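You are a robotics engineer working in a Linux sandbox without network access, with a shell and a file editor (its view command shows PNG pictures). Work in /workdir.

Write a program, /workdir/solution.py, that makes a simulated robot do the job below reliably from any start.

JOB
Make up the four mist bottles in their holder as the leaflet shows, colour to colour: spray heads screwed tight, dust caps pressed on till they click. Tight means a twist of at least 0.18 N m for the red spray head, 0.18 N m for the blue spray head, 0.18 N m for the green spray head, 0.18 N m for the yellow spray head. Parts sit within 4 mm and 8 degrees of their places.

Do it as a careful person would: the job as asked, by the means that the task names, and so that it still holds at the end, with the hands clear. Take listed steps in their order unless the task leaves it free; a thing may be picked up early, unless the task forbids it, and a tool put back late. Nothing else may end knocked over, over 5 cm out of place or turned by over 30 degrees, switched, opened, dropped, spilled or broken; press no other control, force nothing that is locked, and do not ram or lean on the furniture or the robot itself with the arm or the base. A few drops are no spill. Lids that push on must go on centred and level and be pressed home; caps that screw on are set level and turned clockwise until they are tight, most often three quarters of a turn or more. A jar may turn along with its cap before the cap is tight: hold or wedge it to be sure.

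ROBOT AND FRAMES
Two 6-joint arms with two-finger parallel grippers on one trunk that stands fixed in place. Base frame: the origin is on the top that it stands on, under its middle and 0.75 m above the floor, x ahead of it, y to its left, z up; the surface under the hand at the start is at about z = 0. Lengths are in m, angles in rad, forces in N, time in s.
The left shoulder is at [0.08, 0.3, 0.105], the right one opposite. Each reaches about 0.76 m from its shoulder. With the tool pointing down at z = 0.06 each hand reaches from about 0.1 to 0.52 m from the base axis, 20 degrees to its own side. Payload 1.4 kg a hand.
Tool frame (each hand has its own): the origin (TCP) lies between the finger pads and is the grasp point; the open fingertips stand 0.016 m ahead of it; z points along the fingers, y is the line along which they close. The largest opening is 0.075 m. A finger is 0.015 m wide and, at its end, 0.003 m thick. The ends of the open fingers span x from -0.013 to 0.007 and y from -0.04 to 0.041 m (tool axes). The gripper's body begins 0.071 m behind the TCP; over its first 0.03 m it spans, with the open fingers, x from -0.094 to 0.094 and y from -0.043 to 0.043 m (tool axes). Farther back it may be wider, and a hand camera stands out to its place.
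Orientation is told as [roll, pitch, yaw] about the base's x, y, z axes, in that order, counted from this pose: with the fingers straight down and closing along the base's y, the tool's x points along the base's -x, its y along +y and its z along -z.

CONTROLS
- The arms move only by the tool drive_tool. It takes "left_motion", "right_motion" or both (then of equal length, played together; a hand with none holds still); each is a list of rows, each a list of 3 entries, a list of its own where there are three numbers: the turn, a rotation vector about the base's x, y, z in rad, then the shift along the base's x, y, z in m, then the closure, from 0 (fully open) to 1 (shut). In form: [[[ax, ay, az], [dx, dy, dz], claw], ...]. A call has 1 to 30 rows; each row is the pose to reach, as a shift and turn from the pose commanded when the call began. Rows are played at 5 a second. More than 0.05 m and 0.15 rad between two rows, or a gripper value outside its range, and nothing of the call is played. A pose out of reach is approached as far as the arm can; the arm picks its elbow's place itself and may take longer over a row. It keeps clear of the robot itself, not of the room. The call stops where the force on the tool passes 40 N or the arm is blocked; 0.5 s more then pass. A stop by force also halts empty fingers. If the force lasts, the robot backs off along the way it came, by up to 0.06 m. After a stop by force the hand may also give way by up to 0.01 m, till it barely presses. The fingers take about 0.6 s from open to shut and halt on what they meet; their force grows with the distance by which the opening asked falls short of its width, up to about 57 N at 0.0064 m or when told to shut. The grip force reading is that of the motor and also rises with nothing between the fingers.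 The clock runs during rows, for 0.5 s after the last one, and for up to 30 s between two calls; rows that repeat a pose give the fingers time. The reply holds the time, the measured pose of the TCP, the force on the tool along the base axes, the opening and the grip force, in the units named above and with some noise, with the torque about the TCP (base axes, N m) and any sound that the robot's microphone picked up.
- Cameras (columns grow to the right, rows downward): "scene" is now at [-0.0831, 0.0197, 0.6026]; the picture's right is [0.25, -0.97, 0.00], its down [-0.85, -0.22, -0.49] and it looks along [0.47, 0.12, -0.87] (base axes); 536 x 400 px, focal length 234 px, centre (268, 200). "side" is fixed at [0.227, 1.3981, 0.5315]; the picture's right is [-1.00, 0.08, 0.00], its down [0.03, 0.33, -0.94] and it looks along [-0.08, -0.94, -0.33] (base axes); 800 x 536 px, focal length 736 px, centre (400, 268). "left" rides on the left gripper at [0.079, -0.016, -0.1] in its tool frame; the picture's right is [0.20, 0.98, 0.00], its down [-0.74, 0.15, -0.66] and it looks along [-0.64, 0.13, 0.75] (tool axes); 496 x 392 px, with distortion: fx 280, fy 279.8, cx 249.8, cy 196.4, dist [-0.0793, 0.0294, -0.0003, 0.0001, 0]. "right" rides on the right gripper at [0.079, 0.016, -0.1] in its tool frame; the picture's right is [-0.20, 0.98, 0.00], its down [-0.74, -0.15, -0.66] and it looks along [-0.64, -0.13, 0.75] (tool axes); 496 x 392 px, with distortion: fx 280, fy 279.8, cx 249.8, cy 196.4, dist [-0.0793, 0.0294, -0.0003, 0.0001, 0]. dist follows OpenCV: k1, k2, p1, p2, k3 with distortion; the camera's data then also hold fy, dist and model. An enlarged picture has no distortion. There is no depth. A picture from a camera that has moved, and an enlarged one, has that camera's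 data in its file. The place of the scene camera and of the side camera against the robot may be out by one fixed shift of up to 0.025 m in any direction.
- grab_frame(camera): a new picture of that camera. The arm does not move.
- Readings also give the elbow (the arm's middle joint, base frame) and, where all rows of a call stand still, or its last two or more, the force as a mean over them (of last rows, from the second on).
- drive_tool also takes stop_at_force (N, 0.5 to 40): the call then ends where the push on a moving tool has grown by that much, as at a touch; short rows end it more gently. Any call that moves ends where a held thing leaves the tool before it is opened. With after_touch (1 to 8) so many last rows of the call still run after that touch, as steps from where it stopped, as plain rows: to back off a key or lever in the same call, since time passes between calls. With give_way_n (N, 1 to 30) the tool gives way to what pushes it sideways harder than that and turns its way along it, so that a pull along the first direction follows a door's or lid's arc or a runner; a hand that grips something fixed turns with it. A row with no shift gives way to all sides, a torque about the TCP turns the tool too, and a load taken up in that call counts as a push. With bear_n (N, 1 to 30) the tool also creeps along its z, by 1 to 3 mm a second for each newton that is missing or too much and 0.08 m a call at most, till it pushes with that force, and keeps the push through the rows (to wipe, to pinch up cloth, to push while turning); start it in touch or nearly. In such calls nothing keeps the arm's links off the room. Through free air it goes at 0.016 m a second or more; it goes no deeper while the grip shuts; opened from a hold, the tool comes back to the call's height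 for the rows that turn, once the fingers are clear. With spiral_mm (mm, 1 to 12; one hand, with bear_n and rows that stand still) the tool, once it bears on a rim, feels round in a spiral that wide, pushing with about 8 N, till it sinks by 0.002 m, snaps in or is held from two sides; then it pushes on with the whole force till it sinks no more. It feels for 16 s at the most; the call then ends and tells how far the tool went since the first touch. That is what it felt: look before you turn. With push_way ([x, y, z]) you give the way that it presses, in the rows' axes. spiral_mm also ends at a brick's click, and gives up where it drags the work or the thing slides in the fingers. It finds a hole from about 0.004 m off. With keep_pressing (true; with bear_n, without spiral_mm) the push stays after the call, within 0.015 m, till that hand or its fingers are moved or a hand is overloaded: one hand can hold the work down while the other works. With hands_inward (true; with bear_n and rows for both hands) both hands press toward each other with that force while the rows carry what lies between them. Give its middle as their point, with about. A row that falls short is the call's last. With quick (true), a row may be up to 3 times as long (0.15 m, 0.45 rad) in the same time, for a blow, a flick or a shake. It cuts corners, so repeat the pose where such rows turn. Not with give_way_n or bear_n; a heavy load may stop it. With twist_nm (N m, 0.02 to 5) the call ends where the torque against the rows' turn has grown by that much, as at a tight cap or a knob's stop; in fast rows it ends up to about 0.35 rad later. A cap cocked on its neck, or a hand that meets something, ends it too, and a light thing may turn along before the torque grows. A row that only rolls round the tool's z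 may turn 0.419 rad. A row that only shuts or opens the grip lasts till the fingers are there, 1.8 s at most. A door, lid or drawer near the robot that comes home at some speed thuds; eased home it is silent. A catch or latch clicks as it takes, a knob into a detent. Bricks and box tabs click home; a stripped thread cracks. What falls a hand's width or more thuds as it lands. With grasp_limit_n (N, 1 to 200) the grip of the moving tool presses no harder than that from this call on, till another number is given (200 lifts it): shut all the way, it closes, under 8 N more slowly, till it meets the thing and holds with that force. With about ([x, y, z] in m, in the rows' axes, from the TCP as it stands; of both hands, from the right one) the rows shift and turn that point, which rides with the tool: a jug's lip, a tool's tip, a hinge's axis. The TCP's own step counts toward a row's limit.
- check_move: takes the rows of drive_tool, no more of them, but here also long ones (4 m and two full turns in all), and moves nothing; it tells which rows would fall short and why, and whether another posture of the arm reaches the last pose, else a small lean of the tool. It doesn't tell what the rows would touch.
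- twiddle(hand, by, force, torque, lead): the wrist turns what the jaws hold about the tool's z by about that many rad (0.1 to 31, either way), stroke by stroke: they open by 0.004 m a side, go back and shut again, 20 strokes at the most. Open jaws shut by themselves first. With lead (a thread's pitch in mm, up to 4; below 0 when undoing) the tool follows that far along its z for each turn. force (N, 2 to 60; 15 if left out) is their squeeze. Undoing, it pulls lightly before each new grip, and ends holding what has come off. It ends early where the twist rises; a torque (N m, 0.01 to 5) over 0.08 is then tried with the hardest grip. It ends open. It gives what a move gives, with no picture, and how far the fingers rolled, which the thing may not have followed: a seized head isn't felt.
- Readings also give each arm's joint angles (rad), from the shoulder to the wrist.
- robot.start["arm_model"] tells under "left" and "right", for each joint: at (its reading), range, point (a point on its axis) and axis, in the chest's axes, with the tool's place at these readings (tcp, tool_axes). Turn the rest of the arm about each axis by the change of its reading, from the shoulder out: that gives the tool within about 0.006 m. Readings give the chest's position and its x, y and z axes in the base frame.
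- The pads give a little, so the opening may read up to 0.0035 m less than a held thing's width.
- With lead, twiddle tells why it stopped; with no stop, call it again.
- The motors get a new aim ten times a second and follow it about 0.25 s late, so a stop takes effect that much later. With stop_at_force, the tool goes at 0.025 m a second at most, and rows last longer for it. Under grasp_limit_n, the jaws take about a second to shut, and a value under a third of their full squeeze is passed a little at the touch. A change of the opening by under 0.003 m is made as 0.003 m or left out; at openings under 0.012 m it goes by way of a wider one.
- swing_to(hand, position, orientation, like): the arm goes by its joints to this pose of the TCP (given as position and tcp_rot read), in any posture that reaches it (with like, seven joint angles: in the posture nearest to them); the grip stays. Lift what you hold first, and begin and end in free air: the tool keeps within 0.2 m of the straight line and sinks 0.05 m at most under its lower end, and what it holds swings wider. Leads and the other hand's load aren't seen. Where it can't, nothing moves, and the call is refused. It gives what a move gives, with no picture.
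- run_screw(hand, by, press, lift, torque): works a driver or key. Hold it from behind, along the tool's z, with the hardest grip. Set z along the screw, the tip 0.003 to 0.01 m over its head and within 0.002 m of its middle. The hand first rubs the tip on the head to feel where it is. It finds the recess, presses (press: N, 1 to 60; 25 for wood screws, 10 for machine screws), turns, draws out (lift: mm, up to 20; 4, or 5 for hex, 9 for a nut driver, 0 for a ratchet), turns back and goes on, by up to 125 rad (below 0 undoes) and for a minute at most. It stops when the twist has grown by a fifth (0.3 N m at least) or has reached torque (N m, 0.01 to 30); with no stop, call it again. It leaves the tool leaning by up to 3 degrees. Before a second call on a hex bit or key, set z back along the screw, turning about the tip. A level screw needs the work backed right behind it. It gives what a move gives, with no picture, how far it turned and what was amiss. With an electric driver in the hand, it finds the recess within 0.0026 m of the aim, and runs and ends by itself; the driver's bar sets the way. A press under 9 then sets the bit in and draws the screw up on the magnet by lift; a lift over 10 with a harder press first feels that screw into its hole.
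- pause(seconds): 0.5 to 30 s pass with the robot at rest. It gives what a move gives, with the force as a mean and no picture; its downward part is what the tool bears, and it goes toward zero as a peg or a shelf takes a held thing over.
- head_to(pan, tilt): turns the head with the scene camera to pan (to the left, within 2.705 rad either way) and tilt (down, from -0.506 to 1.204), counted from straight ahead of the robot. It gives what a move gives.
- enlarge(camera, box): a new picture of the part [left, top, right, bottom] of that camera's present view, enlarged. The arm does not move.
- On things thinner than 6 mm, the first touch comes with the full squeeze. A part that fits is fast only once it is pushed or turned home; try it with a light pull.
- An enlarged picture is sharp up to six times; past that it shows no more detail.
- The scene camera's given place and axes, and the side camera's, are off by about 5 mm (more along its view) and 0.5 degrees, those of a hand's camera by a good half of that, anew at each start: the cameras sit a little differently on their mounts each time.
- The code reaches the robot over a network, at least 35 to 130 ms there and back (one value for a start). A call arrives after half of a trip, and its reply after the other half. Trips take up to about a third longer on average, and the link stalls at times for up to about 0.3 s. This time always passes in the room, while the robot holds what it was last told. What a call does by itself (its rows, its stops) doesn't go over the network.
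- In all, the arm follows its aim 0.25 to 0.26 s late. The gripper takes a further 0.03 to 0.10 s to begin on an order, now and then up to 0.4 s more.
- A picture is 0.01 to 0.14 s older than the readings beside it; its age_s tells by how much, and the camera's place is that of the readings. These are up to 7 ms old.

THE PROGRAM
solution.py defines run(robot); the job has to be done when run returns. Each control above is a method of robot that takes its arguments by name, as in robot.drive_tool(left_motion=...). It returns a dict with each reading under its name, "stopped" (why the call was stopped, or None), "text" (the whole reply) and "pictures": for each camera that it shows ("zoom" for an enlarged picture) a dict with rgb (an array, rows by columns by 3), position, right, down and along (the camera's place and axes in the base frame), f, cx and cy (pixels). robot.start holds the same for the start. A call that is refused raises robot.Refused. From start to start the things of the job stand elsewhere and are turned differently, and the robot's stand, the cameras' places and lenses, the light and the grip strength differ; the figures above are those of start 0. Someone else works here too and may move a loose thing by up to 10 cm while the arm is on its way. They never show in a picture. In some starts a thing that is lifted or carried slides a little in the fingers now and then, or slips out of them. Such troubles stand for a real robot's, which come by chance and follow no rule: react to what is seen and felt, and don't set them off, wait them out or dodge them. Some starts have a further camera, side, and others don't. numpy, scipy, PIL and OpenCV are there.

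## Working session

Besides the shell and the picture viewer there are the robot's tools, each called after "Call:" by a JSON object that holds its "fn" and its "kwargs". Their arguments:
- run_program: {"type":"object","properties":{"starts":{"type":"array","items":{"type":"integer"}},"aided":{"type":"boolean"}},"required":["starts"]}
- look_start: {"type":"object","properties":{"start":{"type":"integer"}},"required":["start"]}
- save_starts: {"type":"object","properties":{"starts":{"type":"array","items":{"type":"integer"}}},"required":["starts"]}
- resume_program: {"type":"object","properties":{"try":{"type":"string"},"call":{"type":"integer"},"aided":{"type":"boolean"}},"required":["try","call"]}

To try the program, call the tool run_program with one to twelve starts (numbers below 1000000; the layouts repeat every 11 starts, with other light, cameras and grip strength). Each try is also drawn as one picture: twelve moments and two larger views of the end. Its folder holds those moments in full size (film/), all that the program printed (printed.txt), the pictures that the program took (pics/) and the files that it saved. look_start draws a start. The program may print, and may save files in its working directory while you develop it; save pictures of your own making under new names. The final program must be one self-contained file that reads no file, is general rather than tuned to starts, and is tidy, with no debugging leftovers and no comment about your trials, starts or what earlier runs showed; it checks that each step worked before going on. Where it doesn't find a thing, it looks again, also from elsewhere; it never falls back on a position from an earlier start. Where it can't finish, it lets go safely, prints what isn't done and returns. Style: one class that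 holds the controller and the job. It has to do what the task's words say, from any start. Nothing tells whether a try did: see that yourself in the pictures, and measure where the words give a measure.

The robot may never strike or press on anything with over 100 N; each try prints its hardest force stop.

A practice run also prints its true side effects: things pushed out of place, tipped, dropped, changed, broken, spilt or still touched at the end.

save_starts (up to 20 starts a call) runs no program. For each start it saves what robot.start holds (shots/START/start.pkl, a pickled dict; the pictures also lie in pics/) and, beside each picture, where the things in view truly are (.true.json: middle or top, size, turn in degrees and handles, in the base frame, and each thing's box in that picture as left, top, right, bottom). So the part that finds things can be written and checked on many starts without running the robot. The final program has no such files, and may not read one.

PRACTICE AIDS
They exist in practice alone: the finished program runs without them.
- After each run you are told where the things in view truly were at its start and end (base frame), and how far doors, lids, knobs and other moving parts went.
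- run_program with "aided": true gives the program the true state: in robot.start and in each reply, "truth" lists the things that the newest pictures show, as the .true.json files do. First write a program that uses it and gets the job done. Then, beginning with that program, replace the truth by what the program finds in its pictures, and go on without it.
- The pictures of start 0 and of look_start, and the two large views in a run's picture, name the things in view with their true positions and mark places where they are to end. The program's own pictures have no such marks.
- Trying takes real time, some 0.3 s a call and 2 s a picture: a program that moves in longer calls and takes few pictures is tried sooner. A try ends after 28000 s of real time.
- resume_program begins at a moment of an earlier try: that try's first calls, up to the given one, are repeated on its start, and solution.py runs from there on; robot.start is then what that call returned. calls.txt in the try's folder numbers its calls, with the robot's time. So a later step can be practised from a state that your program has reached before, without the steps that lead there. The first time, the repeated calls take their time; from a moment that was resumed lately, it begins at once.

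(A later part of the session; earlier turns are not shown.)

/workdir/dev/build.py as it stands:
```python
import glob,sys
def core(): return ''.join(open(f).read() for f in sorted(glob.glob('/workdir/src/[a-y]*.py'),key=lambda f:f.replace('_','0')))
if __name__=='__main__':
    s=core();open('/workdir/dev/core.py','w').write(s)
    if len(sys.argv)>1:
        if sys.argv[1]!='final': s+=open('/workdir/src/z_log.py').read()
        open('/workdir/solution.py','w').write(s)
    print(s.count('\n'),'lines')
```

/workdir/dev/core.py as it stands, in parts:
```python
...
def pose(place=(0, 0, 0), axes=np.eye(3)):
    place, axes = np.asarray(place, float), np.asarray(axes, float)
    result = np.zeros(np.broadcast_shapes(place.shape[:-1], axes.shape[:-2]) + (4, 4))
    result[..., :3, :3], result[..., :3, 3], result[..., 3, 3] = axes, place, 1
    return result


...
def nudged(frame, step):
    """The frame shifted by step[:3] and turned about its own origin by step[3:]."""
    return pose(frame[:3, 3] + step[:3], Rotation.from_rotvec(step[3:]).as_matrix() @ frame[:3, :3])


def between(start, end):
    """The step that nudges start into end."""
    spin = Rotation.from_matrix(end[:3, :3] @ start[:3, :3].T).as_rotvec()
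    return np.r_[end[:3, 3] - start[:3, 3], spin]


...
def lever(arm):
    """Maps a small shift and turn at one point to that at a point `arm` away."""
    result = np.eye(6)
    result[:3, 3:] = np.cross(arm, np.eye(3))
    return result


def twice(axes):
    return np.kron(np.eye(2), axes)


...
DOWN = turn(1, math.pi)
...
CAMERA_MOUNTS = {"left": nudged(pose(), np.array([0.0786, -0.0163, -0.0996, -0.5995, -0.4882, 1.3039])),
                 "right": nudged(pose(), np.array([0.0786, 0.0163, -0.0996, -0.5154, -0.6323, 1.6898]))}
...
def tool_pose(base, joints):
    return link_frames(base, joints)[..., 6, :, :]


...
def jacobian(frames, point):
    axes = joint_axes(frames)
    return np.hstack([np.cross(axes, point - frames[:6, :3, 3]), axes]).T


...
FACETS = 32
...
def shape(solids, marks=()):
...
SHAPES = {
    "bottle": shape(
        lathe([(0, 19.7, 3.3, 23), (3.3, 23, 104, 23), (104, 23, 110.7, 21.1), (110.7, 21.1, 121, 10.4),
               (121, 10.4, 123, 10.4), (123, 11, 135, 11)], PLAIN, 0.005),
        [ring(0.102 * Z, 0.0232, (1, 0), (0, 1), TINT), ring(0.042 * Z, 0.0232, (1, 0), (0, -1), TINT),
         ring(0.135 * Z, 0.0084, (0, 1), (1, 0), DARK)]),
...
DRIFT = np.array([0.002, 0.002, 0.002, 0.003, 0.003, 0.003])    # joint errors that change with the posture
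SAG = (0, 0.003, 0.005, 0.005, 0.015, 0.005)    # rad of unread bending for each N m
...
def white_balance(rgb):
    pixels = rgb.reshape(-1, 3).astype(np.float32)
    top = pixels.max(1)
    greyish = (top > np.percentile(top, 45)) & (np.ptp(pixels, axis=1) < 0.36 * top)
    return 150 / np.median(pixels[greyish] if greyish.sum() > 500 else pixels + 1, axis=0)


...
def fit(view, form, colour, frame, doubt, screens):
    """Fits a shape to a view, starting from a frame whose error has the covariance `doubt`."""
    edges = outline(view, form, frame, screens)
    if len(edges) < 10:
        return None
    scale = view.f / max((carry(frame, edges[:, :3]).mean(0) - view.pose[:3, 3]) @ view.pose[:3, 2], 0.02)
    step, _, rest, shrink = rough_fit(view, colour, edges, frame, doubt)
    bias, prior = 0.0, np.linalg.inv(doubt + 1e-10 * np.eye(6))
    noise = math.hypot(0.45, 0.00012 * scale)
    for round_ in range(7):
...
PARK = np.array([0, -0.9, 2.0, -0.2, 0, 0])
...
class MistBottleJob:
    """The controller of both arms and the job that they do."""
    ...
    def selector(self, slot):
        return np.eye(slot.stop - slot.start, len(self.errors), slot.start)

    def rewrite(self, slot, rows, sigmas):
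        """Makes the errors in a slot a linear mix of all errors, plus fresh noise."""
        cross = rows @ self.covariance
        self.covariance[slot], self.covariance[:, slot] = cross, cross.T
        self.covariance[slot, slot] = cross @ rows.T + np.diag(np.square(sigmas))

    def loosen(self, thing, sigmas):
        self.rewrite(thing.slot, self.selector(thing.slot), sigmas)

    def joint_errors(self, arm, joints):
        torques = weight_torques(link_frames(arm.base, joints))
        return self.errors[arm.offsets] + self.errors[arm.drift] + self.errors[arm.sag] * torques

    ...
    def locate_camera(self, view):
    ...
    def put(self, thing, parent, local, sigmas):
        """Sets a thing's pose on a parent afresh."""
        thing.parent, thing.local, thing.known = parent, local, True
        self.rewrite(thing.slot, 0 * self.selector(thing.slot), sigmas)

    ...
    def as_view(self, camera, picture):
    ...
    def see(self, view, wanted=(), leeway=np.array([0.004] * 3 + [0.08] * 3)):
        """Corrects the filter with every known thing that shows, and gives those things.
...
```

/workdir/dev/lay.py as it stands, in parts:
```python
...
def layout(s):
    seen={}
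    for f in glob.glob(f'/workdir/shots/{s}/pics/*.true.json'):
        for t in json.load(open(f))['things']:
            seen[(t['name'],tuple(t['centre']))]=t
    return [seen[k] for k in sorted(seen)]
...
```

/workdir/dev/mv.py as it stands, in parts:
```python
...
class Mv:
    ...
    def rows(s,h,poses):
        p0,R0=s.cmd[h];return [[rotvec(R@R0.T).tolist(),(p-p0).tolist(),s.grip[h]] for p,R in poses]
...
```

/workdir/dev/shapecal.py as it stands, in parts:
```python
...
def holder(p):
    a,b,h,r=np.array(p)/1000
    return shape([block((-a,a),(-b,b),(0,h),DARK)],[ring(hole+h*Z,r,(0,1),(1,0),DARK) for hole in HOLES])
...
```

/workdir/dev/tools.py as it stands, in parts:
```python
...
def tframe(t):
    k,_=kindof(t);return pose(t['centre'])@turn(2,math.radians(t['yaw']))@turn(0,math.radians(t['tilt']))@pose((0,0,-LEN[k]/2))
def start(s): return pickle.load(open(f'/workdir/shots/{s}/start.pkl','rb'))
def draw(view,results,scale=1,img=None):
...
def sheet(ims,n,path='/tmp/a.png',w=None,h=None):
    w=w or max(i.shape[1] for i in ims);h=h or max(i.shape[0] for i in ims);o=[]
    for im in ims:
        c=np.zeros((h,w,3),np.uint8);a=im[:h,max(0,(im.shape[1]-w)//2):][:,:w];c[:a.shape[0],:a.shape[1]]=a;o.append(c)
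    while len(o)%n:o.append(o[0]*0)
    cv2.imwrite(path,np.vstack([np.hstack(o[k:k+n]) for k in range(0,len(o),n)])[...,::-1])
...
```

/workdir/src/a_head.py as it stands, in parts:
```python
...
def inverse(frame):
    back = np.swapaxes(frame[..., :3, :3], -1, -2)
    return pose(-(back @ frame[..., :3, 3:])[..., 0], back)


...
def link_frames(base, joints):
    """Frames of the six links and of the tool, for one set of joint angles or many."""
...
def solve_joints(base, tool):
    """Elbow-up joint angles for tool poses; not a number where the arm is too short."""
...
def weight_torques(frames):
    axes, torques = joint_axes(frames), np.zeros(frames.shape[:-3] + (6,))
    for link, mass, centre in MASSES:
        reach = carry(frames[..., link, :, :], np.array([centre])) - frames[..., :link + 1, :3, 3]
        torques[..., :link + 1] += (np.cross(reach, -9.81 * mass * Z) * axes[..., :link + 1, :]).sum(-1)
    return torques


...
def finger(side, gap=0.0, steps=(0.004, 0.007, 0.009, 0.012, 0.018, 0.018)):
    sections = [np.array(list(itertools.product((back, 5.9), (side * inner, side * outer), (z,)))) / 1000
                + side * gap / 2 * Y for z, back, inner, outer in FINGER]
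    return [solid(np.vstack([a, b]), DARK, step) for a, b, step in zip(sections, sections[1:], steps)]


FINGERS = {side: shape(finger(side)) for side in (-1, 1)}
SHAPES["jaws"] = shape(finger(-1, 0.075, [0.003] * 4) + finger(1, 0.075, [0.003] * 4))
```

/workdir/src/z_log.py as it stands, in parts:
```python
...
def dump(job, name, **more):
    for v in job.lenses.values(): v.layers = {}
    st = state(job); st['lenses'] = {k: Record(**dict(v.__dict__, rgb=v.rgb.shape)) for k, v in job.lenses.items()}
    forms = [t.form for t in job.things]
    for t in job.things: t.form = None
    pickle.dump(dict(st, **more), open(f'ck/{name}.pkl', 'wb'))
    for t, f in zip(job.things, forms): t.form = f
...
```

```bash
cd /workdir/dev; export PYTHONPATH=$PYTHONPATH:/workdir/dev:/workdir; python build.py; cat > t5.py <<'EOF'
from tools import *
from PIL import Image
NONE=np.zeros((0,FACETS+2,4))
def load(f):
    p=json.load(open(f));p['rgb']=np.array(Image.open(f[:-5]+'.png').convert('RGB'));return p
job=MistBottleJob(NS(start=start(0)));ims=[]
for s in (44,45,46,49):
    d=f'/workdir/runs/023_start{s}/pics'
    for cam in('left','right'): job.gains[cam]=white_balance(load(f'{d}/000_{cam}.json')['rgb'])
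    for f in sorted(glob.glob(d+'/*_zoom.json')):
        p=load(f)
        if p['rgb'].shape[1]!=496 or p['f']>270: continue
        best=None
        for cam in('left','right'):
            v=job.as_view(cam,p);v.pose=CAMERA_MOUNTS[cam];c=CAMERA_MOUNTS[cam];rows=-lever(-c[:3,3])@twice(c[:3,:3])
            sig=np.array([.003,.003,.008,.005,.005,.005]);r=fit(v,SHAPES['jaws'],None,pose(),rows@np.diag(sig**2)@rows.T,NONE)
            if r and (best is None or r.quality>best[0].quality): best=r,cam,np.linalg.solve(rows,r.step),v
        r,cam,m,v=best;print(s,f[-13:-10],cam,f'{r.quality:.2f} {r.surprise:.0f}',(m*1e3).round(1),p['f'],p['cx'],p['cy'])
        if len(ims)<40: ims.append(draw(v,[('',r)]))
sheet(ims[::3][:8],4)
EOF
python t5.py
```

```text
1421 lines
44 090 right 0.58 5 [-1.6  1.6 10.6  6.9 -4.3  1.4] 262.1 249.2 194.1
44 093 right 0.70 3 [-1.9  2.5  8.6  2.9 -0.7  3.3] 262.1 249.2 194.1
44 095 right 0.62 6 [-1.6  1.8 10.4  7.6 -4.   2. ] 262.1 249.2 194.1
44 099 right 0.66 5 [-1.7  2.  10.   7.2 -3.2  3.3] 262.1 249.2 194.1
45 085 left 0.63 2 [-1.3  2.1 -3.2  2.9  0.8  5.1] 262.1 249.2 194.1
45 088 left 0.65 2 [-1.3  2.  -3.2  2.5  0.6  4.5] 262.1 249.2 194.1
45 091 left 0.56 2 [-1.5  2.4 -4.2  0.5  1.1  3.5] 262.1 249.2 194.1
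45 096 left 0.56 4 [-1.2  2.7 -5.6 -4.6 -0.6  6.2] 262.1 249.2 194.1
45 100 right 0.61 2 [-1.1  2.1 -6.4 -0.9  2.1  1. ] 262.1 249.2 194.1
45 105 right 0.69 1 [-1.2  2.  -6.1 -0.7  2.3 -0.4] 262.1 249.2 194.1
45 109 right 0.70 1 [-1.1  1.9 -6.1 -1.1  1.6 -0.4] 262.1 249.2 194.1
45 113 right 0.59 2 [-1.2  2.2 -6.7 -2.2  2.2 -0.6] 262.1 249.2 194.1
46 088 left 0.66 1 [ 0.   0.2 -3.4 -2.6 -0.3  3.6] 262.1 249.2 194.1
46 093 left 0.70 1 [ 0.2 -0.1 -2.7  0.  -1.3  2.8] 262.1 249.2 194.1
46 098 left 0.64 1 [-0.1  0.2 -3.4 -2.4  0.5  3. ] 262.1 249.2 194.1
46 101 left 0.68 1 [ 0.2 -0.1 -2.9 -0.8 -0.9  3.2] 262.1 249.2 194.1
46 106 right 0.68 1 [ 0.6  2.3 -1.5 -0.3  0.1  1.3] 262.1 249.2 194.1
46 113 right 0.59 1 [ 0.6  2.3 -1.6 -0.3  0.1  1.6] 262.1 249.2 194.1
49 074 right 0.63 1 [-2.3  1.3  1.   3.4 -2.1  0. ] 262.1 249.2 194.1
49 077 right 0.67 1 [-2.2  1.6  0.1  1.1 -1.8  0.4] 262.1 249.2 194.1
49 081 right 0.69 1 [-2.2  1.6  0.1  1.4 -2.1  0.1] 262.1 249.2 194.1
49 084 right 0.68 1 [-2.4  1.5  0.6  3.2 -1.3  0.2] 262.1 249.2 194.1
```

View /tmp/a.png

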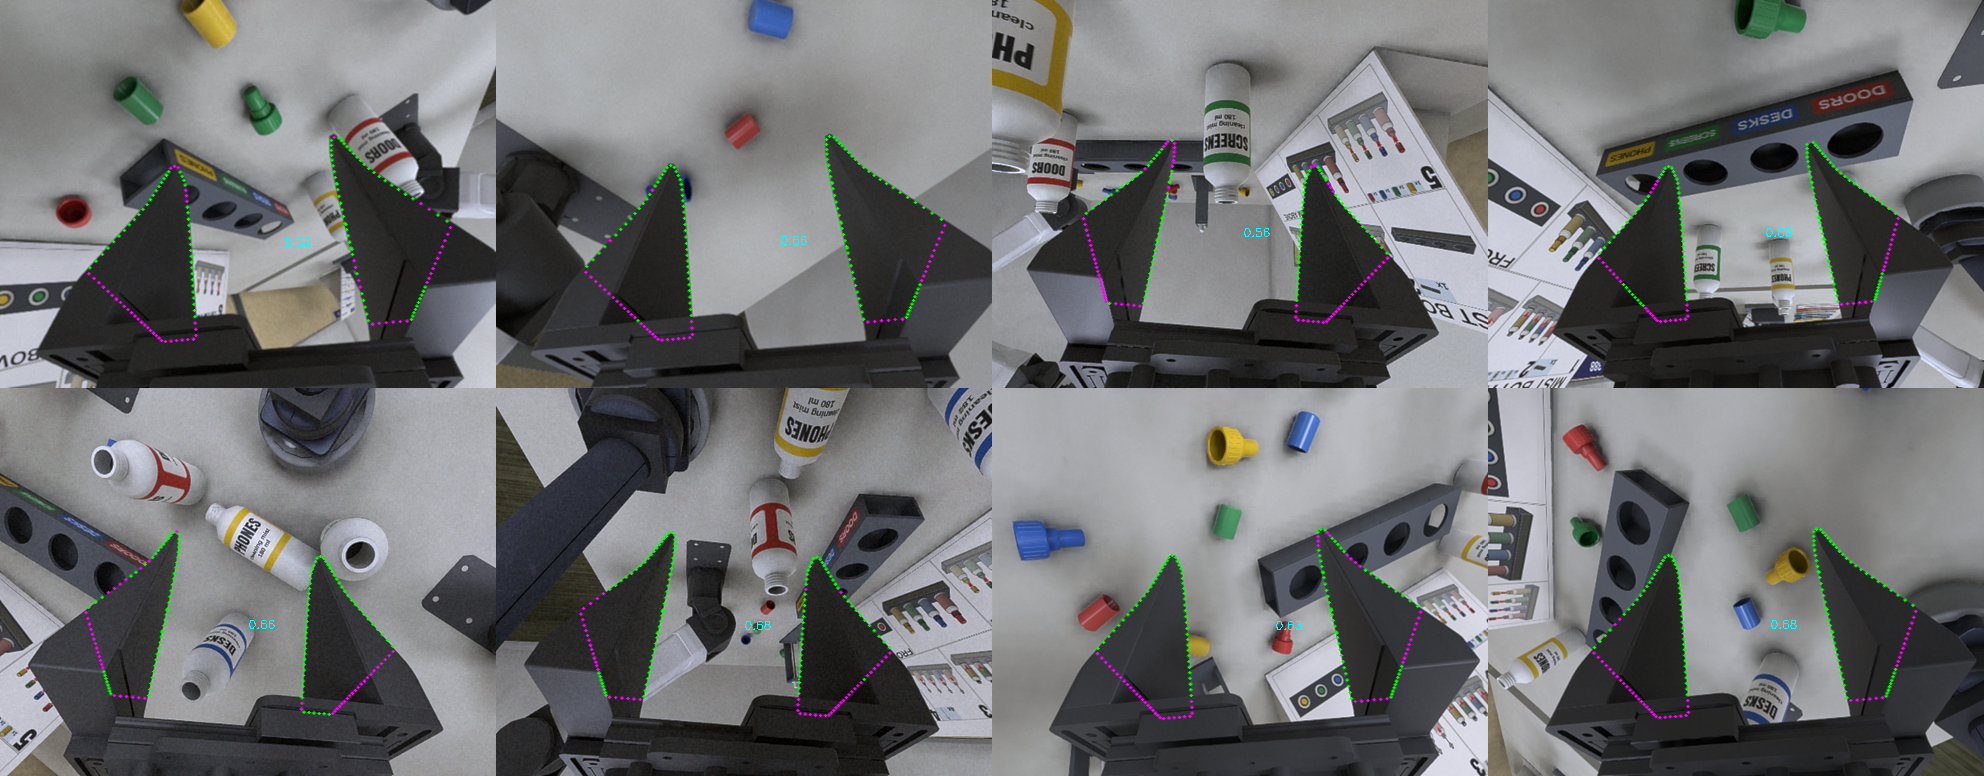

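Call:
{"fn": "save_starts", "kwargs": {"starts": [44,45,46,49]}}

```text
shots/44: start.pkl, pics/000_scene.true.json, pics/000_right.true.json, pics/000_left.true.json, pics/000_side.true.json
shots/45: start.pkl, pics/000_scene.true.json, pics/000_right.true.json, pics/000_left.true.json, pics/000_side.true.json
shots/46: start.pkl, pics/000_scene.true.json, pics/000_right.true.json, pics/000_left.true.json, pics/000_side.true.json
shots/49: start.pkl, pics/000_scene.true.json, pics/000_right.true.json, pics/000_left.true.json, pics/000_side.true.json
```

```bash
cd /workdir/dev; export PYTHONPATH=$PYTHONPATH:/workdir/dev:/workdir; python - <<'EOF'
import re
p='/workdir/src/a_head.py';s=open(p).read()
s=s.replace('''SHAPES["jaws"] = shape(finger(-1, 0.075, [0.003] * 4) + finger(1, 0.075, [0.003] * 4))
''','''SHAPES["jaws"] = shape(finger(-1, 0.075, [0.003] * 4) + finger(1, 0.075, [0.003] * 4))
SHAPES["jaws"].edges = SHAPES["jaws"].edges[SHAPES["jaws"].edges[:, 2] > -0.041]
''')
open(p,'w').write(s)
EOF
python build.py; cat > t6.py <<'EOF'
from tools import *
from PIL import Image
from lay import layout
import copy
NONE=np.zeros((0,FACETS+2,4))
def load(f):
    p=json.load(open(f));p['rgb']=np.array(Image.open(f[:-5]+'.png').convert('RGB'));return p
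OUT=[]
for s in (44,45,46,49):
    st=pickle.load(open(f'/workdir/runs/023_start{s}/ck/end.pkl','rb'));sl=st['holder'].slot;print(s,'sigma holder',np.sqrt(np.diag(st['covariance'])[sl])*1e3)
    job=MistBottleJob(NS(start=start(s)));L=layout(s)
    for t in L:
        for th in job.things:
            if th.name==t['name'] and th.kind!='tube': job.put(th,None,tframe(t),[1e-4,1e-4,1e-4,.005,.005,.01 if th.kind!='holder' else .006])
    job.holder.local[2,3]=-.001;job.loosen(job.holder,[0,0,.001,0,0,0])
    for a in job.arms: a.joints=PARK.copy()
    d=f'/workdir/runs/023_start{s}/pics'
    for f in sorted(glob.glob(d+'/*_zoom.json')):
        p=load(f)
        if p['rgb'].shape[1]!=496 or p['f']>270: continue
        best=None
        for cam in('left','right'):
            v=job.as_view(cam,p);v.pose=CAMERA_MOUNTS[cam];c=CAMERA_MOUNTS[cam];rows=-lever(-c[:3,3])@twice(c[:3,:3])
            sig=np.array([.003,.003,.008,.004,.004,.004]);r=fit(v,SHAPES['jaws'],None,pose(),rows@np.diag(sig**2)@rows.T,NONE)
            if r and (best is None or r.quality>best[0].quality): best=r,cam,np.linalg.solve(rows,r.step),v,rows
        r,cam,m,v,jrows=best;arm=v.arm
        for a in job.arms: a.joints=PARK.copy()
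        arm.joints=solve_joints(arm.base,v.given@inverse(CAMERA_MOUNTS[cam]))
        job.errors[arm.mount]=m;job.rewrite(arm.mount,0*job.selector(arm.mount),[1e-5]*6)
        job.rewrite(arm.drift,job.selector(arm.drift),[.02]*6)
        seen=job.see(v);job.rewrite(arm.drift,job.selector(arm.drift),[.02]*6);seen=job.see(v)
        e=job.joint_errors(arm,arm.joints);rows=job.selector(arm.offsets)+job.selector(arm.drift)+weight_torques(link_frames(arm.base,arm.joints))[:,None]*job.selector(arm.sag)
        cov=rows@job.covariance@rows.T;F,R=job.locate_camera(v)
        print(s,f[-13:-10],cam,f'{r.quality:.2f}',(m*1e3).round(1),len(seen),'q',arm.joints.round(1),'err',(e*1e3).round(0),'+-',(np.sqrt(np.diag(cov))*1e3).round(1))
        OUT.append(dict(s=s,cam=cam,q=arm.joints.copy(),base=arm.base,F=F,C=R@job.covariance@R.T,m=m,jinfo=jrows.T@r.information@jrows,n=len(seen)))
pickle.dump(OUT,open('/tmp/cal.pkl','wb'))
EOF
python t6.py
```

```text
1422 lines
44 sigma holder [2.748 1.881 0.275 2.824 4.047 6.632]
44 090 right 0.85 [-2.   2.7  8.1  1.6 -0.4  2.4] 6 q [ 0.8 -0.1  1.9  1.1 -0.4 -0.4] err [ 43. -44.  34. -58.  44. 103.] +- [2.3 3.  4.  3.7 2.2 3.1]
44 093 right 0.96 [-2.   2.7  8.2  1.8 -0.4  3.2] 4 q [ 0.5 -0.4  2.2  1.  -0.4  1.9] err [ 51. -68.  39. -48.  51. 106.] +- [9.1 6.1 8.  5.2 9.1 6.9]
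44 095 right 0.91 [-2.   2.7  8.2  2.1 -0.5  2.7] 8 q [ 1.3 -0.5  2.   1.2 -0.   0.8] err [117. -17.  14. -44.  87. 157.] +- [3.5 2.9 3.9 3.  2.8 3.5]
44 099 right 0.94 [-2.   2.7  8.2  1.8 -0.3  3.6] 3 q [-0.4 -0.5  2.1  1.4 -0.   1.5] err [ 85. -73.  36. -35.  98. 124.] +- [16.7 12.4  6.7  2.8 11.9 15.5]
45 sigma holder [0.484 0.604 0.201 3.279 2.172 2.468]
45 085 left 0.89 [-1.3  2.1 -3.2  3.   1.   4.9] 7 q [-1.1 -0.2  1.8  1.1  0.2 -0.3] err [  3.  12.   4.  14. -17. -13.] +- [2.9 1.8 2.8 2.5 2.8 2.6]
45 088 left 0.93 [-1.3  2.1 -3.3  2.5  0.7  4.3] 3 q [-0.2 -0.5  1.9  1.4  0.4 -1.7] err [ -4.   1.  13.  -3.  -4. -22.] +- [7.4 6.  5.6 3.4 5.4 7.6]
45 091 left 0.80 [-1.6  2.2 -3.7  1.9  1.9  3.4] 9 q [-0.1  0.   1.8  1.1  0.7  1.4] err [-10.   7.  -3.   3. -18. -29.] +- [1.4 1.9 2.2 2.  0.6 1.8]
45 096 left 0.72 [-1.3  2.1 -3.5  1.5  0.6  4.4] 8 q [-1.6 -0.1  1.7  1.2 -0.4  1.4] err [ -4.   9.  18.   3. -27. -21.] +- [2.6 1.5 3.7 3.7 2.6 2.5]
45 100 right 0.84 [-1.   1.6 -5.   2.1  0.5  0.1] 5 q [-0.8 -0.2  1.9  1.3 -0.2  0.8] err [ -7.  10.   7.  -3. -36.  76.] +- [3.3 6.1 7.9 5.9 2.8 3.6]
45 105 right 0.91 [-1.   1.6 -5.1  2.1  0.4 -0.4] 5 q [ 0.1 -0.3  2.1  1.3 -0.3 -1.6] err [-36.  15. -15.  29. -19.  52.] +- [1.8 4.1 4.5 3.6 1.5 2.1]
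45 109 right 0.96 [-1.   1.6 -5.   2.   0.1 -0.5] 7 q [-1.5 -0.   2.1  1.4 -0.7 -1.6] err [ 22.  10.   3. -12. -43. 111.] +- [1.6 2.4 2.2 1.7 1.1 2.7]
45 113 right 0.83 [-1.   1.6 -5.   2.4  0.5 -0.3] 3 q [ 0.9 -0.4  1.9  1.4 -0.3  1.8] err [-37. -16.  -7.  42. -30.  49.] +- [6.5 5.7 5.1 4.1 5.1 6.3]
46 sigma holder [1.777 1.716 0.23  2.39  4.042 3.528]
46 088 left 0.91 [ 0.  -0.1 -2.4  0.8  0.4  3.4] 5 q [-0.8 -0.2  1.9  1.3  0.5 -1.1] err [ -53.  -62.   46.  -99.  -18. -107.] +- [4.1 3.9 3.8 3.3 3.7 4.4]
46 093 left 0.92 [-0.  -0.1 -2.4  1.2  0.5  3. ] 11 q [-1.  -0.1  1.9  1.1  0.6  1.2] err [ -56.  -52.   41. -100.  -32. -105.] +- [1.7 1.4 1.5 2.  1.7 1.9]
46 098 left 0.85 [-0.1 -0.1 -2.5  0.7  1.2  2.2] 5 q [-1.5 -0.3  2.   1.3 -0.1  1.7] err [ -88.   -6.    4.  -61.  -26. -130.] +- [5.6 2.9 3.5 2.7 4.9 4.9]
46 101 left 0.91 [ 0.  -0.2 -2.3  1.1  0.5  3.5] 7 q [-1.5 -0.   1.6  1.3 -0.   0.1] err [ -65.   -3.   -3.  -61.  -29. -106.] +- [3.4 1.5 2.9 2.7 3.5 2.8]
46 106 right 0.96 [ 0.7  2.2 -1.2  0.7 -0.2  1.4] 6 q [-0.3 -0.2  1.9  1.4 -0.5  1.7] err [-33. -13.   2.  11. -39. -15.] +- [3.6 3.2 2.8 1.3 2.6 3.8]
46 113 right 0.83 [ 0.7  2.1 -1.2  0.6 -0.3  1.4] 6 q [ 0.8 -0.5  2.   1.3 -0.3 -1.9] err [  3.   7.  -8.  12. -12.  15.] +- [4.5 4.4 3.9 2.5 3.5 4.3]
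49 sigma holder [3.15  1.865 0.25  2.428 3.906 6.363]
49 074 right 0.87 [-2.3  1.7 -0.1  1.5 -1.1  1. ] 9 q [ 0.8 -0.1  1.9  1.  -0.4  0.9] err [ -2.  15.  -5.  17.  29. -39.] +- [2.  1.6 2.2 2.  2.2 1.9]
49 077 right 0.93 [-2.5  1.6  0.2  1.6 -0.2  0.4] 3 q [ 0.5 -0.5  2.1  1.3 -0.4  1.8] err [ -1.   2.   6.   7.  25. -41.] +- [12.5 15.6 13.2  7.5  8.2 13.6]
49 081 right 0.92 [-2.5  1.5  0.3  1.9 -0.2  0.2] 9 q [ 1.  -0.4  2.4  0.6  0.4 -1.2] err [-16.  17.  -1.   8.   9. -52.] +- [2.2 1.3 2.1 2.4 2.5 2. ]
49 084 right 0.94 [-2.5  1.6  0.1  1.9 -0.3  0.2] 8 q [ 1.5  0.2  1.6  1.3  0.5 -0.6] err [ -5.  11.   7.   6.  28. -42.] +- [1.4 2.1 2.8 2.7 1.4 2.4]
```

```bash
cd /workdir/dev; export PYTHONPATH=$PYTHONPATH:/workdir/dev:/workdir; cat > t7.py <<'EOF'
from tools import *
from scipy.optimize import least_squares
np.set_printoptions(precision=1)
O=pickle.load(open('/tmp/cal.pkl','rb'))
for key in sorted({(o['s'],o['cam']) for o in O}):
    V=[o for o in O if (o['s'],o['cam'])==key];cam=key[1]
    for o in V:
        T=o['F']@inverse(CAMERA_MOUNTS[cam]@nudged(pose(),o['m']));R=tool_pose(o['base'],o['q']);d=between(R,T)
        print(key,o['n'],'tcp',R[:3,3]*1e3,'err',d[:3]*1e3,np.degrees(d[3:]),'tool axes',R[:3,:3].T@d[:3]*1e3,np.degrees(R[:3,:3].T@d[3:]))
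    for name,sg in (('joints',[1e-6]*6),('+base',[.015]*3+[1e-6]*3),('+tool',[1e-6]*3+[.015]*3)):
        sig=np.r_[[.05]*6,1e-5,.003,.004,.01,.01,.01,sg]
        def res(x):
            x=x*sig;out=[]
            for o in V:
                q=o['q']+x[:6]+(SAG+x[6:12])*weight_torques(link_frames(o['base'],o['q']))
                F=tool_pose(o['base']+x[12:15],q)@pose(x[15:18])@CAMERA_MOUNTS[cam]@nudged(pose(),o['m'])
                J=jacobian(link_frames(o['base'],q),F[:3,3]);Cv=o['C']+J@np.diag(DRIFT**2)@J.T
                out.append(np.linalg.solve(np.linalg.cholesky(Cv),between(F,o['F'])))
            return np.r_[np.concatenate(out),x/sig]
        r=least_squares(res,np.zeros(18));x=r.x*sig
        print('   ',name,'chi2 %.0f / %d'%(2*r.cost,6*len(V)),x[:6]*1e3,(x[6:12]+SAG)*1e3,x[12:]*1e3)
EOF
python t7.py
```

```text
(44, 'right') 6 tcp [201.6 -80.3 137.3] err [-5.4  6.3  1.2] [ 0.3 -1.8 -3.4] tool axes [-3.5  7.1  2.5] [ 2.6 -1.9  2.2]
(44, 'right') 4 tcp [226.  -82.4 163.2] err [-3.1  3.2  2.8] [ 0.5 -2.1 -3.4] tool axes [ 4.9 -1.6 -1. ] [-3.4 -0.8  1.9]
(44, 'right') 8 tcp [  78.  -101.7  173.6] err [-11.4  11.8   1.5] [ 2.6 -1.5 -3.6] tool axes [ 3.9 15.8  2.3] [-0.6 -3.5  2.9]
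(44, 'right') 3 tcp [ 244.8 -330.9  155.1] err [ 0.4 -1.   0.1] [-5.1 -2.3 -3.4] tool axes [-0.8  0.7  0.1] [-4.1 -4.5  2.4]
    joints chi2 409 / 24 [ 66.8 -32.7   4.4 -38.6  67.1 117.4] [ 0.  -2.3  3.  -6.2  2.5  4.7] [-0. -0.  0.  0.  0. -0.]
    +base chi2 99 / 24 [ 16.5 -12.9 -10.7 -62.7  36.9  69.4] [ 0.   0.3  4.7  8.9 15.4  4.9] [-13.5   0.6   2.1   0.   -0.   -0. ]
    +tool chi2 334 / 24 [  82.9  -11.3   56.3 -105.    75.6  133.8] [  0.   -3.8   2.4 -11.8 -10.8   4.7] [ -0.    0.   -0.    0.2  -0.8 -16.2]
(45, 'left') 7 tcp [135.3  25.1 194.8] err [ 2.   3.3 -5.8] [1.9 0.3 1.3] tool axes [2.8 5.3 3.5] [-1.6  1.2 -1.3]
(45, 'left') 3 tcp [244.9 159.6 225.5] err [-0.1 -0.  -4.2] [0.1 1.1 1. ] tool axes [-1.6  1.1  3.7] [-0.6 -0.3 -1.3]
(45, 'left') 9 tcp [372.6 191.9 145.4] err [-1.4 -0.3 -2.9] [0.9 1.3 1. ] tool axes [ 1.4 -1.8  2.2] [ 0.5  1.  -1.5]
(45, 'left') 8 tcp [162.6  -5.  206.8] err [ 2.4  3.8 -5.9] [ 1.2 -1.1  1.3] tool axes [ 1.5 -5.3  5. ] [ 1.2  1.7 -0.4]
    joints chi2 74 / 24 [ -4.5  11.1 -23.9   1.3 -18.4 -22.1] [-0.  -0.4  5.4 12.8 -9.2  5.4] [ 0. -0. -0. -0.  0.  0.]
    +base chi2 47 / 24 [ -4.6  -2.5 -20.8   6.7 -17.6 -22.1] [ 0.   0.7  5.8 12.2 -4.1  5.6] [ 2.5 -2.1 -0.5 -0.   0.  -0. ]
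    +tool chi2 49 / 24 [  0.5   4.1 -35.3  15.8 -15.4 -16.7] [ 0.   0.2  5.7 13.7 -6.8  5.3] [ 0.   0.   0.  -1.2  0.4  4.1]
(45, 'right') 5 tcp [ 265.2 -431.4  165.5] err [ 6.   2.2 -0.7] [ 3.1 -1.  -4.2] tool axes [2.7 5.4 2.3] [-0.7  1.9  4.9]
(45, 'right') 5 tcp [ 267.5 -272.5  134.1] err [-4.9 -4.7  0.6] [ 1.1  2.6 -4.8] tool axes [ 3.7  5.3 -2.3] [-1.  -0.8  5.4]
(45, 'right') 7 tcp [ 146.7 -490.6   87.4] err [11.   4.7  1.7] [ 4.3 -0.8 -4. ] tool axes [-8.9  4.4  6.8] [-1.  -2.1  5.5]
(45, 'right') 3 tcp [148.4 -62.3 214.5] err [ 0.2 -7.   5.4] [ 0.1  3.  -4.2] tool axes [-3.5 -2.9 -7.6] [0.8 1.  5.1]
    joints chi2 498 / 24 [ -7.5 -25.8  -7.1   8.5 -24.5  76.8] [ -0.   10.8   1.2  27.1 -11.9   3.5] [ 0. -0. -0. -0.  0.  0.]
    +base chi2 78 / 24 [ -2.4 -39.2  36.1  -7.5 -26.8  83.2] [ 0.   9.  -0.1 21.6  0.3  5.4] [ 6.3 -5.6  6.4  0.  -0.   0. ]
    +tool chi2 246 / 24 [-48.8 -18.9 -74.3 120.3 -28.6  32.9] [-0.  12.6 -6.2 12.9 17.2  4.9] [ 0.  -0.  -0.   3.1  1.  25.6]
(46, 'left') 5 tcp [122.1  57.6 184.9] err [ -5.5 -10.8   0.9] [-2.4 -2.6  2.3] tool axes [ 7.2 -8.2  5.3] [ 3.6 -2.3 -0.2]
(46, 'left') 11 tcp [172.5  29.2 138.8] err [ -8.  -10.7   5. ] [-2.5 -1.7  2.1] tool axes [-13.6   1.1   4.2] [-3.6 -0.6  0. ]
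(46, 'left') 5 tcp [145.3  75.  161.7] err [-15.4 -13.3   3.6] [-4.4 -0.3  2.6] tool axes [-15.1  13.8  -3.2] [-4.1  0.7 -3. ]
(46, 'left') 7 tcp [ 91.2  27.4 182.5] err [-17.5 -16.1   3.2] [-4.1 -0.   2.6] tool axes [-17.7 -16.2   0. ] [-1.  -3.9 -2.7]
    joints chi2 469 / 24 [ -54.7  -43.   -19.6  -81.   -14.4 -102.1] [-0.   3.1  8.5 -1.5 26.4  4.8] [-0. -0.  0. -0. -0. -0.]
    +base chi2 13 / 24 [  6.9  -2.3 -25.6 -66.6  -5.  -37.1] [ 0.   0.3  3.5 10.1 17.4  5. ] [-19.1  -0.1  -1.1  -0.   -0.   -0. ]
    +tool chi2 389 / 24 [ -58.1  -38.6    0.8 -105.3  -18.  -105.6] [-0.   1.6  9.3 -1.9  5.9  3.9] [-0.  -0.   0.  -3.1  0.1 -5.5]
(46, 'right') 6 tcp [ 323.1 -253.5  182.2] err [-1.5 -2.7  6.7] [ 2.  -0.9 -1.1] tool axes [ 0.2 -0.5 -7.3] [-0.7  2.2  0.9]
(46, 'right') 6 tcp [ 213.9 -134.2  183.5] err [-2.8  0.5 -0.2] [-0.   1.3 -0.4] tool axes [-2.8  0.8  0.2] [-0.4 -0.9  0.9]
    joints chi2 43 / 12 [-17.    9.5 -26.1  10.7 -28.5   0.2] [ 0.  -3.3  4.1  4.9  9.8  5.1] [-0.  0.  0. -0. -0.  0.]
    +base chi2 17 / 12 [-43.9  13.9 -48.8  24.1 -34.5 -28.9] [ 0.  -0.7  4.9 13.8  6.9  4.9] [-4.   4.7 -2.1 -0.   0.   0. ]
    +tool chi2 20 / 12 [-43.5  12.1 -73.5  63.8 -34.  -28.2] [-0.  -2.9  3.8  5.3  7.3  4.9] [-0.   0.   0.  -2.7 -1.2 12. ]
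(49, 'right') 9 tcp [183.1 -25.3 164. ] err [ 2.8 -5.3 -6.7] [-2.  -1.1  1.4] tool axes [-3.4 -7.7  3.1] [ 2.2 -0.4 -1.6]
(49, 'right') 3 tcp [ 172.3 -115.1  171.5] err [-1.5 -4.7 -5. ] [-1.5 -0.9  1.9] tool axes [-5.6 -3.3  2.8] [ 0.5 -1.5 -2. ]
(49, 'right') 9 tcp [ 286.8 -132.   123.2] err [ 4.5 -4.5 -2.2] [-3.1 -0.3  1.1] tool axes [5.9 0.3 3.2] [-1.1  1.5 -2.8]
(49, 'right') 8 tcp [164.  -15.8 146.2] err [ 6.5 -1.8 -0.6] [-2.5 -1.5  1.9] tool axes [ 4.5 -3.6  3.5] [ 0.5  2.  -2.8]
    joints chi2 42 / 24 [ -5.8  15.3  -7.   11.7  23.3 -44. ] [ 0.  -0.3  1.3 -1.6  7.8  4. ] [ 0. -0. -0.  0.  0.  0.]
    +base chi2 15 / 24 [  8.4  -5.4 -28.1  36.1  26.2 -29.4] [0.  2.  2.4 8.2 9.4 4.5] [ 4.9  0.5 -5.8  0.  -0.   0. ]
    +tool chi2 20 / 24 [ -5.1   6.6 -26.2  24.6  24.5 -43.6] [ 0.   0.9  2.9  4.3 14.3  5.4] [ 0.  -0.  -0.   0.2  0.7  3.5]
```

```bash
cd /workdir/dev; export PYTHONPATH=$PYTHONPATH:/workdir/dev:/workdir; cat > t7.py <<'EOF'
from tools import *
from scipy.optimize import least_squares
np.set_printoptions(precision=1)
O=pickle.load(open('/tmp/cal.pkl','rb'))
for key in sorted({(o['s'],o['cam']) for o in O}):
    V=[o for o in O if (o['s'],o['cam'])==key];cam=key[1]
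    for name,sg in (('+base',[.015]*3+[1e-6]*3),('+base+rot',[.015]*3+[.02,.02,1e-6])):
        sig=np.r_[[.05]*6,1e-5,.003,.004,.01,.01,.01,sg,.002,.002,.005,.003,.003,.003]
        def tcp(o,x,q0):
            q=q0+x[:6]+(SAG+x[6:12])*weight_torques(link_frames(o['base'],q0))
            return nudged(pose(o['base']),x[12:18])@tool_pose(np.zeros(3),q),q
        def res(x):
            x=x*sig;out=[]
            for o in V:
                T,q=tcp(o,x,o['q']);F=T@CAMERA_MOUNTS[cam]@nudged(pose(),x[18:])
                J=jacobian(link_frames(o['base'],q),F[:3,3]);Cv=o['C']+J@np.diag(DRIFT**2)@J.T
                out.append(np.linalg.solve(np.linalg.cholesky(Cv),between(F,o['F'])))
            out.append(np.linalg.cholesky(V[0]['jinfo']+np.eye(6)).T@(x[18:]-V[0]['m'])*.5)
            return np.r_[np.concatenate(out),x/sig]
        r=least_squares(res,np.zeros(24));x=r.x*sig;o=V[0]
        print(key,name,'chi2 %.0f / %d'%(2*r.cost,6*len(V)),x[:6]*1e3,(x[6:12]+SAG)*1e3,x[12:18]*1e3,(x[18:]-V[0]['m'])*1e3,[round(float((r.fun[6*i:6*i+6]**2).sum())) for i in range(len(V))])
        if name=='+base':
            side=np.sign(o['base'][1]);out=[]
            for P in((.395,.3,.125),(.3,.3,.05),(.35,.15,.05),(.3,.3,.2)):
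                T=pose(np.array(P)*(1,side,1))@DOWN;out.append(between(T,tcp(o,x,solve_joints(o['base'],T))[0])[:3]*1e3)
            print('       at',*out)
EOF
python t7.py
```

```text
(44, 'right') +base chi2 87 / 24 [ 19.3  -8.9  -4.4 -66.9  37.5  74.3] [-0.  -0.1  4.3  9.1 14.9  4.9] [-12.6   1.    1.6  -0.   -0.   -0. ] [-0.5  0.5 -1.8 -5.   3.3 -0.5] [14, 6, 16, 31]
       at [-0.1  4.8 -1.2] [-0.7  2.9 -1.8] [-2.   9.3 -1.4] [ 0.2  2.9 -1.9]
(44, 'right') +base+rot chi2 79 / 24 [ 15.6  -5.9  -9.9 -56.4  29.6  72.9] [-0.  -0.1  3.7  5.4 12.2  4.9] [-11.9   0.2  -0.2  -4.1  -8.6   0. ] [-0.5  0.2 -1.3 -5.   3.7  0.1] [12, 4, 7, 38]
(45, 'left') +base chi2 44 / 24 [ -2.   -0.3 -23.4   9.  -14.8 -17.9] [ 0.   0.3  5.7  9.9 -2.3  5.4] [ 1.8 -1.3 -0.3  0.  -0.   0. ] [-0.2  0.   0.7  3.5  1.5 -1.6] [5, 5, 7, 13]
       at [-1.2 -0.3 -1.5] [-1.3 -0.1 -0.8] [-0.5  0.9 -1.6] [-0.7 -0.1 -0.9]
(45, 'left') +base+rot chi2 16 / 24 [ -2.7   2.5  -7.7   7.7  -6.9 -21.7] [ 0.   0.6  4.3  8.4 13.7  5.4] [  4.8  -1.3  -0.5  -1.5 -17.1   0. ] [-0.2  0.1  0.4  2.8  1.4 -1.7] [2, 2, 1, 2]
(45, 'right') +base chi2 76 / 24 [ -2.7 -39.7  35.9  -9.1 -26.3  82.5] [-0.   9.   0.2 22.9  1.6  5.4] [ 6.1 -5.6  7.3  0.  -0.  -0. ] [-0.2 -0.7  0.7 -1.5  1.1  1.3] [14, 17, 11, 16]
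       at [  0.5   1.5 -11.4] [-3.8  1.8 -2. ] [-5.2 -3.2 -9.5] [ 3.1  1.8 -2.2]
(45, 'right') +base+rot chi2 53 / 24 [  2.2 -19.2  26.4 -14.6 -20.5  87.8] [-0.   3.6  3.3 23.9  5.4  5.2] [  6.8  -5.7   7.8   5.4 -13.9  -0. ] [ 0.1 -0.5  0.5 -0.6 -1.1  0.1] [9, 14, 4, 14]
(46, 'left') +base chi2 12 / 24 [  6.9  -2.3 -27.5 -67.3  -5.1 -35.9] [ 0.   0.3  3.8  9.2 17.4  5.1] [-19.2   0.3  -1.    0.   -0.    0. ] [-0.1  0.1  0.1  1.2  0.5 -1.8] [1, 1, 3, 2]
       at [-0.9  2.1 -1.6] [ 0.3  1.4 -1.2] [-0.3 -6.1 -1.2] [-1.3  1.4 -1.2]
(46, 'left') +base+rot chi2 10 / 24 [  6.9  -2.4 -23.5 -68.6   0.8 -37.6] [ 0.   0.5  3.9  7.9 19.3  5.1] [-17.7   0.1  -0.7  -1.   -7.8   0. ] [-0.2  0.1  0.1  0.8  0.7 -1.9] [1, 0, 1, 1]
(46, 'right') +base chi2 15 / 12 [-38.5  12.4 -37.5  13.1 -34.  -22.2] [ 0.  -1.3  5.2 12.  10.1  4.8] [-3.7  3.2  1.1 -0.  -0.  -0. ] [-0.2  0.1  0.4  3.8  0.9 -0.9] [3, 3]
       at [-4.1 -5.   3.8] [-2.8 -1.4  3.2] [ 0.3 -3.6  4.3] [-4.  -1.3  3.1]
(46, 'right') +base+rot chi2 6 / 12 [-38.    8.9 -15.8   0.7 -41.9 -18.7] [ 0.   1.9  4.6 10.6 13.7  5.1] [ -2.    1.7   3.5  -5.7 -16.2  -0. ] [-0.3 -0.1  0.2  0.3  1.7 -0.3] [0, 0]
(49, 'right') +base chi2 17 / 24 [  8.5  -3.7 -29.8  34.7  26.7 -29.1] [0.  1.9 3.  7.3 8.1 4.6] [ 4.6  0.3 -4.6 -0.  -0.   0. ] [-0.2 -0.6  0.7 -0.7  1.2 -0.4] [2, 3, 3, 3]
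       at [ 0.  -2.6 -3.7] [ 1.1 -3.4 -1.3] [ 1.3 -4.4 -4. ] [-0.3 -3.4 -1.3]
(49, 'right') +base+rot chi2 10 / 24 [  6.3   7.9 -26.3  32.1  19.  -29.3] [-0.   1.2  3.2  9.9 13.7  5.2] [  5.8   0.6  -4.2   5.  -13.5  -0. ] [-0.3 -0.7  0.7 -2.1  1.7  0.1] [1, 2, 1, 0]
```

```bash
cd /workdir/dev; export PYTHONPATH=$PYTHONPATH:/workdir/dev:/workdir; sed -i "s/if name=='+base':/if name!='+base':/; s/for P in((.395,.3,.125),(.3,.3,.05),(.35,.15,.05),(.3,.3,.2))/for P in((.42,.3,.1),(.3,.3,.05),(.3,.15,.05),(.3,.45,.05),(.2,.3,.1),(.3,.3,.2))/" t7.py; python t7.py | grep " at "
```

```text
       at [-0.   4.3  1.5] [ 0.3  2.2 -0.2] [-1.1  8.2 -0.8] [-0.9 -2.7  1.5] [-0.1  0.8 -2. ] [-0.8  2.8 -0.2]
       at [-0.  -2.1  0.6] [-0.2 -1.8  0.3] [ 0.6  0.9 -0.2] [ 0.3 -4.8 -0.3] [-0.3 -1.5 -1. ] [-0.1 -1.6  0.3]
       at [ 0.5  2.4 -1.1] [-2.   2.4  2.4] [-2.8 -2.6  2.2] [ 1.   6.6 -0.1] [-0.   1.9  1.7] [2.2 1.6 2.2]
       at [ 0.1  0.9 -0.1] [ 1.1  0.1 -0.1] [-0.1 -8.4  0.2] [-2.1  8.5 -0.2] [ 0.2 -0.6 -0.8] [-0.8  0.2 -0.2]
       at [-3.7 -5.9 -0.6] [-3.9 -1.5  2.3] [-1.3 -3.8  0.9] [-6.1 -0.9  0.8] [-3.6  2.5  3. ] [-2.7 -0.8  2.2]
       at [ 0.6 -1.6 -1.9] [ 1.7 -2.1 -0.4] [ 2.7 -4.1 -1.1] [ 1.6  0.6 -1.8] [ 0.9 -3.   0.1] [ 0.2 -2.9 -0.4]
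```

```bash
cd /workdir; ls pics | head; python - <<'EOF'
import cv2,numpy as np
ims=[cv2.imread(f'/workdir/runs/023_start{s}/ov/0013.jpg') for s in (44,49)]
ims=[cv2.resize(i,None,fx=1.6,fy=1.6,interpolation=cv2.INTER_CUBIC) for i in ims if i is not None]
cv2.imwrite('/tmp/a.png',np.hstack(ims))
EOF
```

```text
(no output)
```

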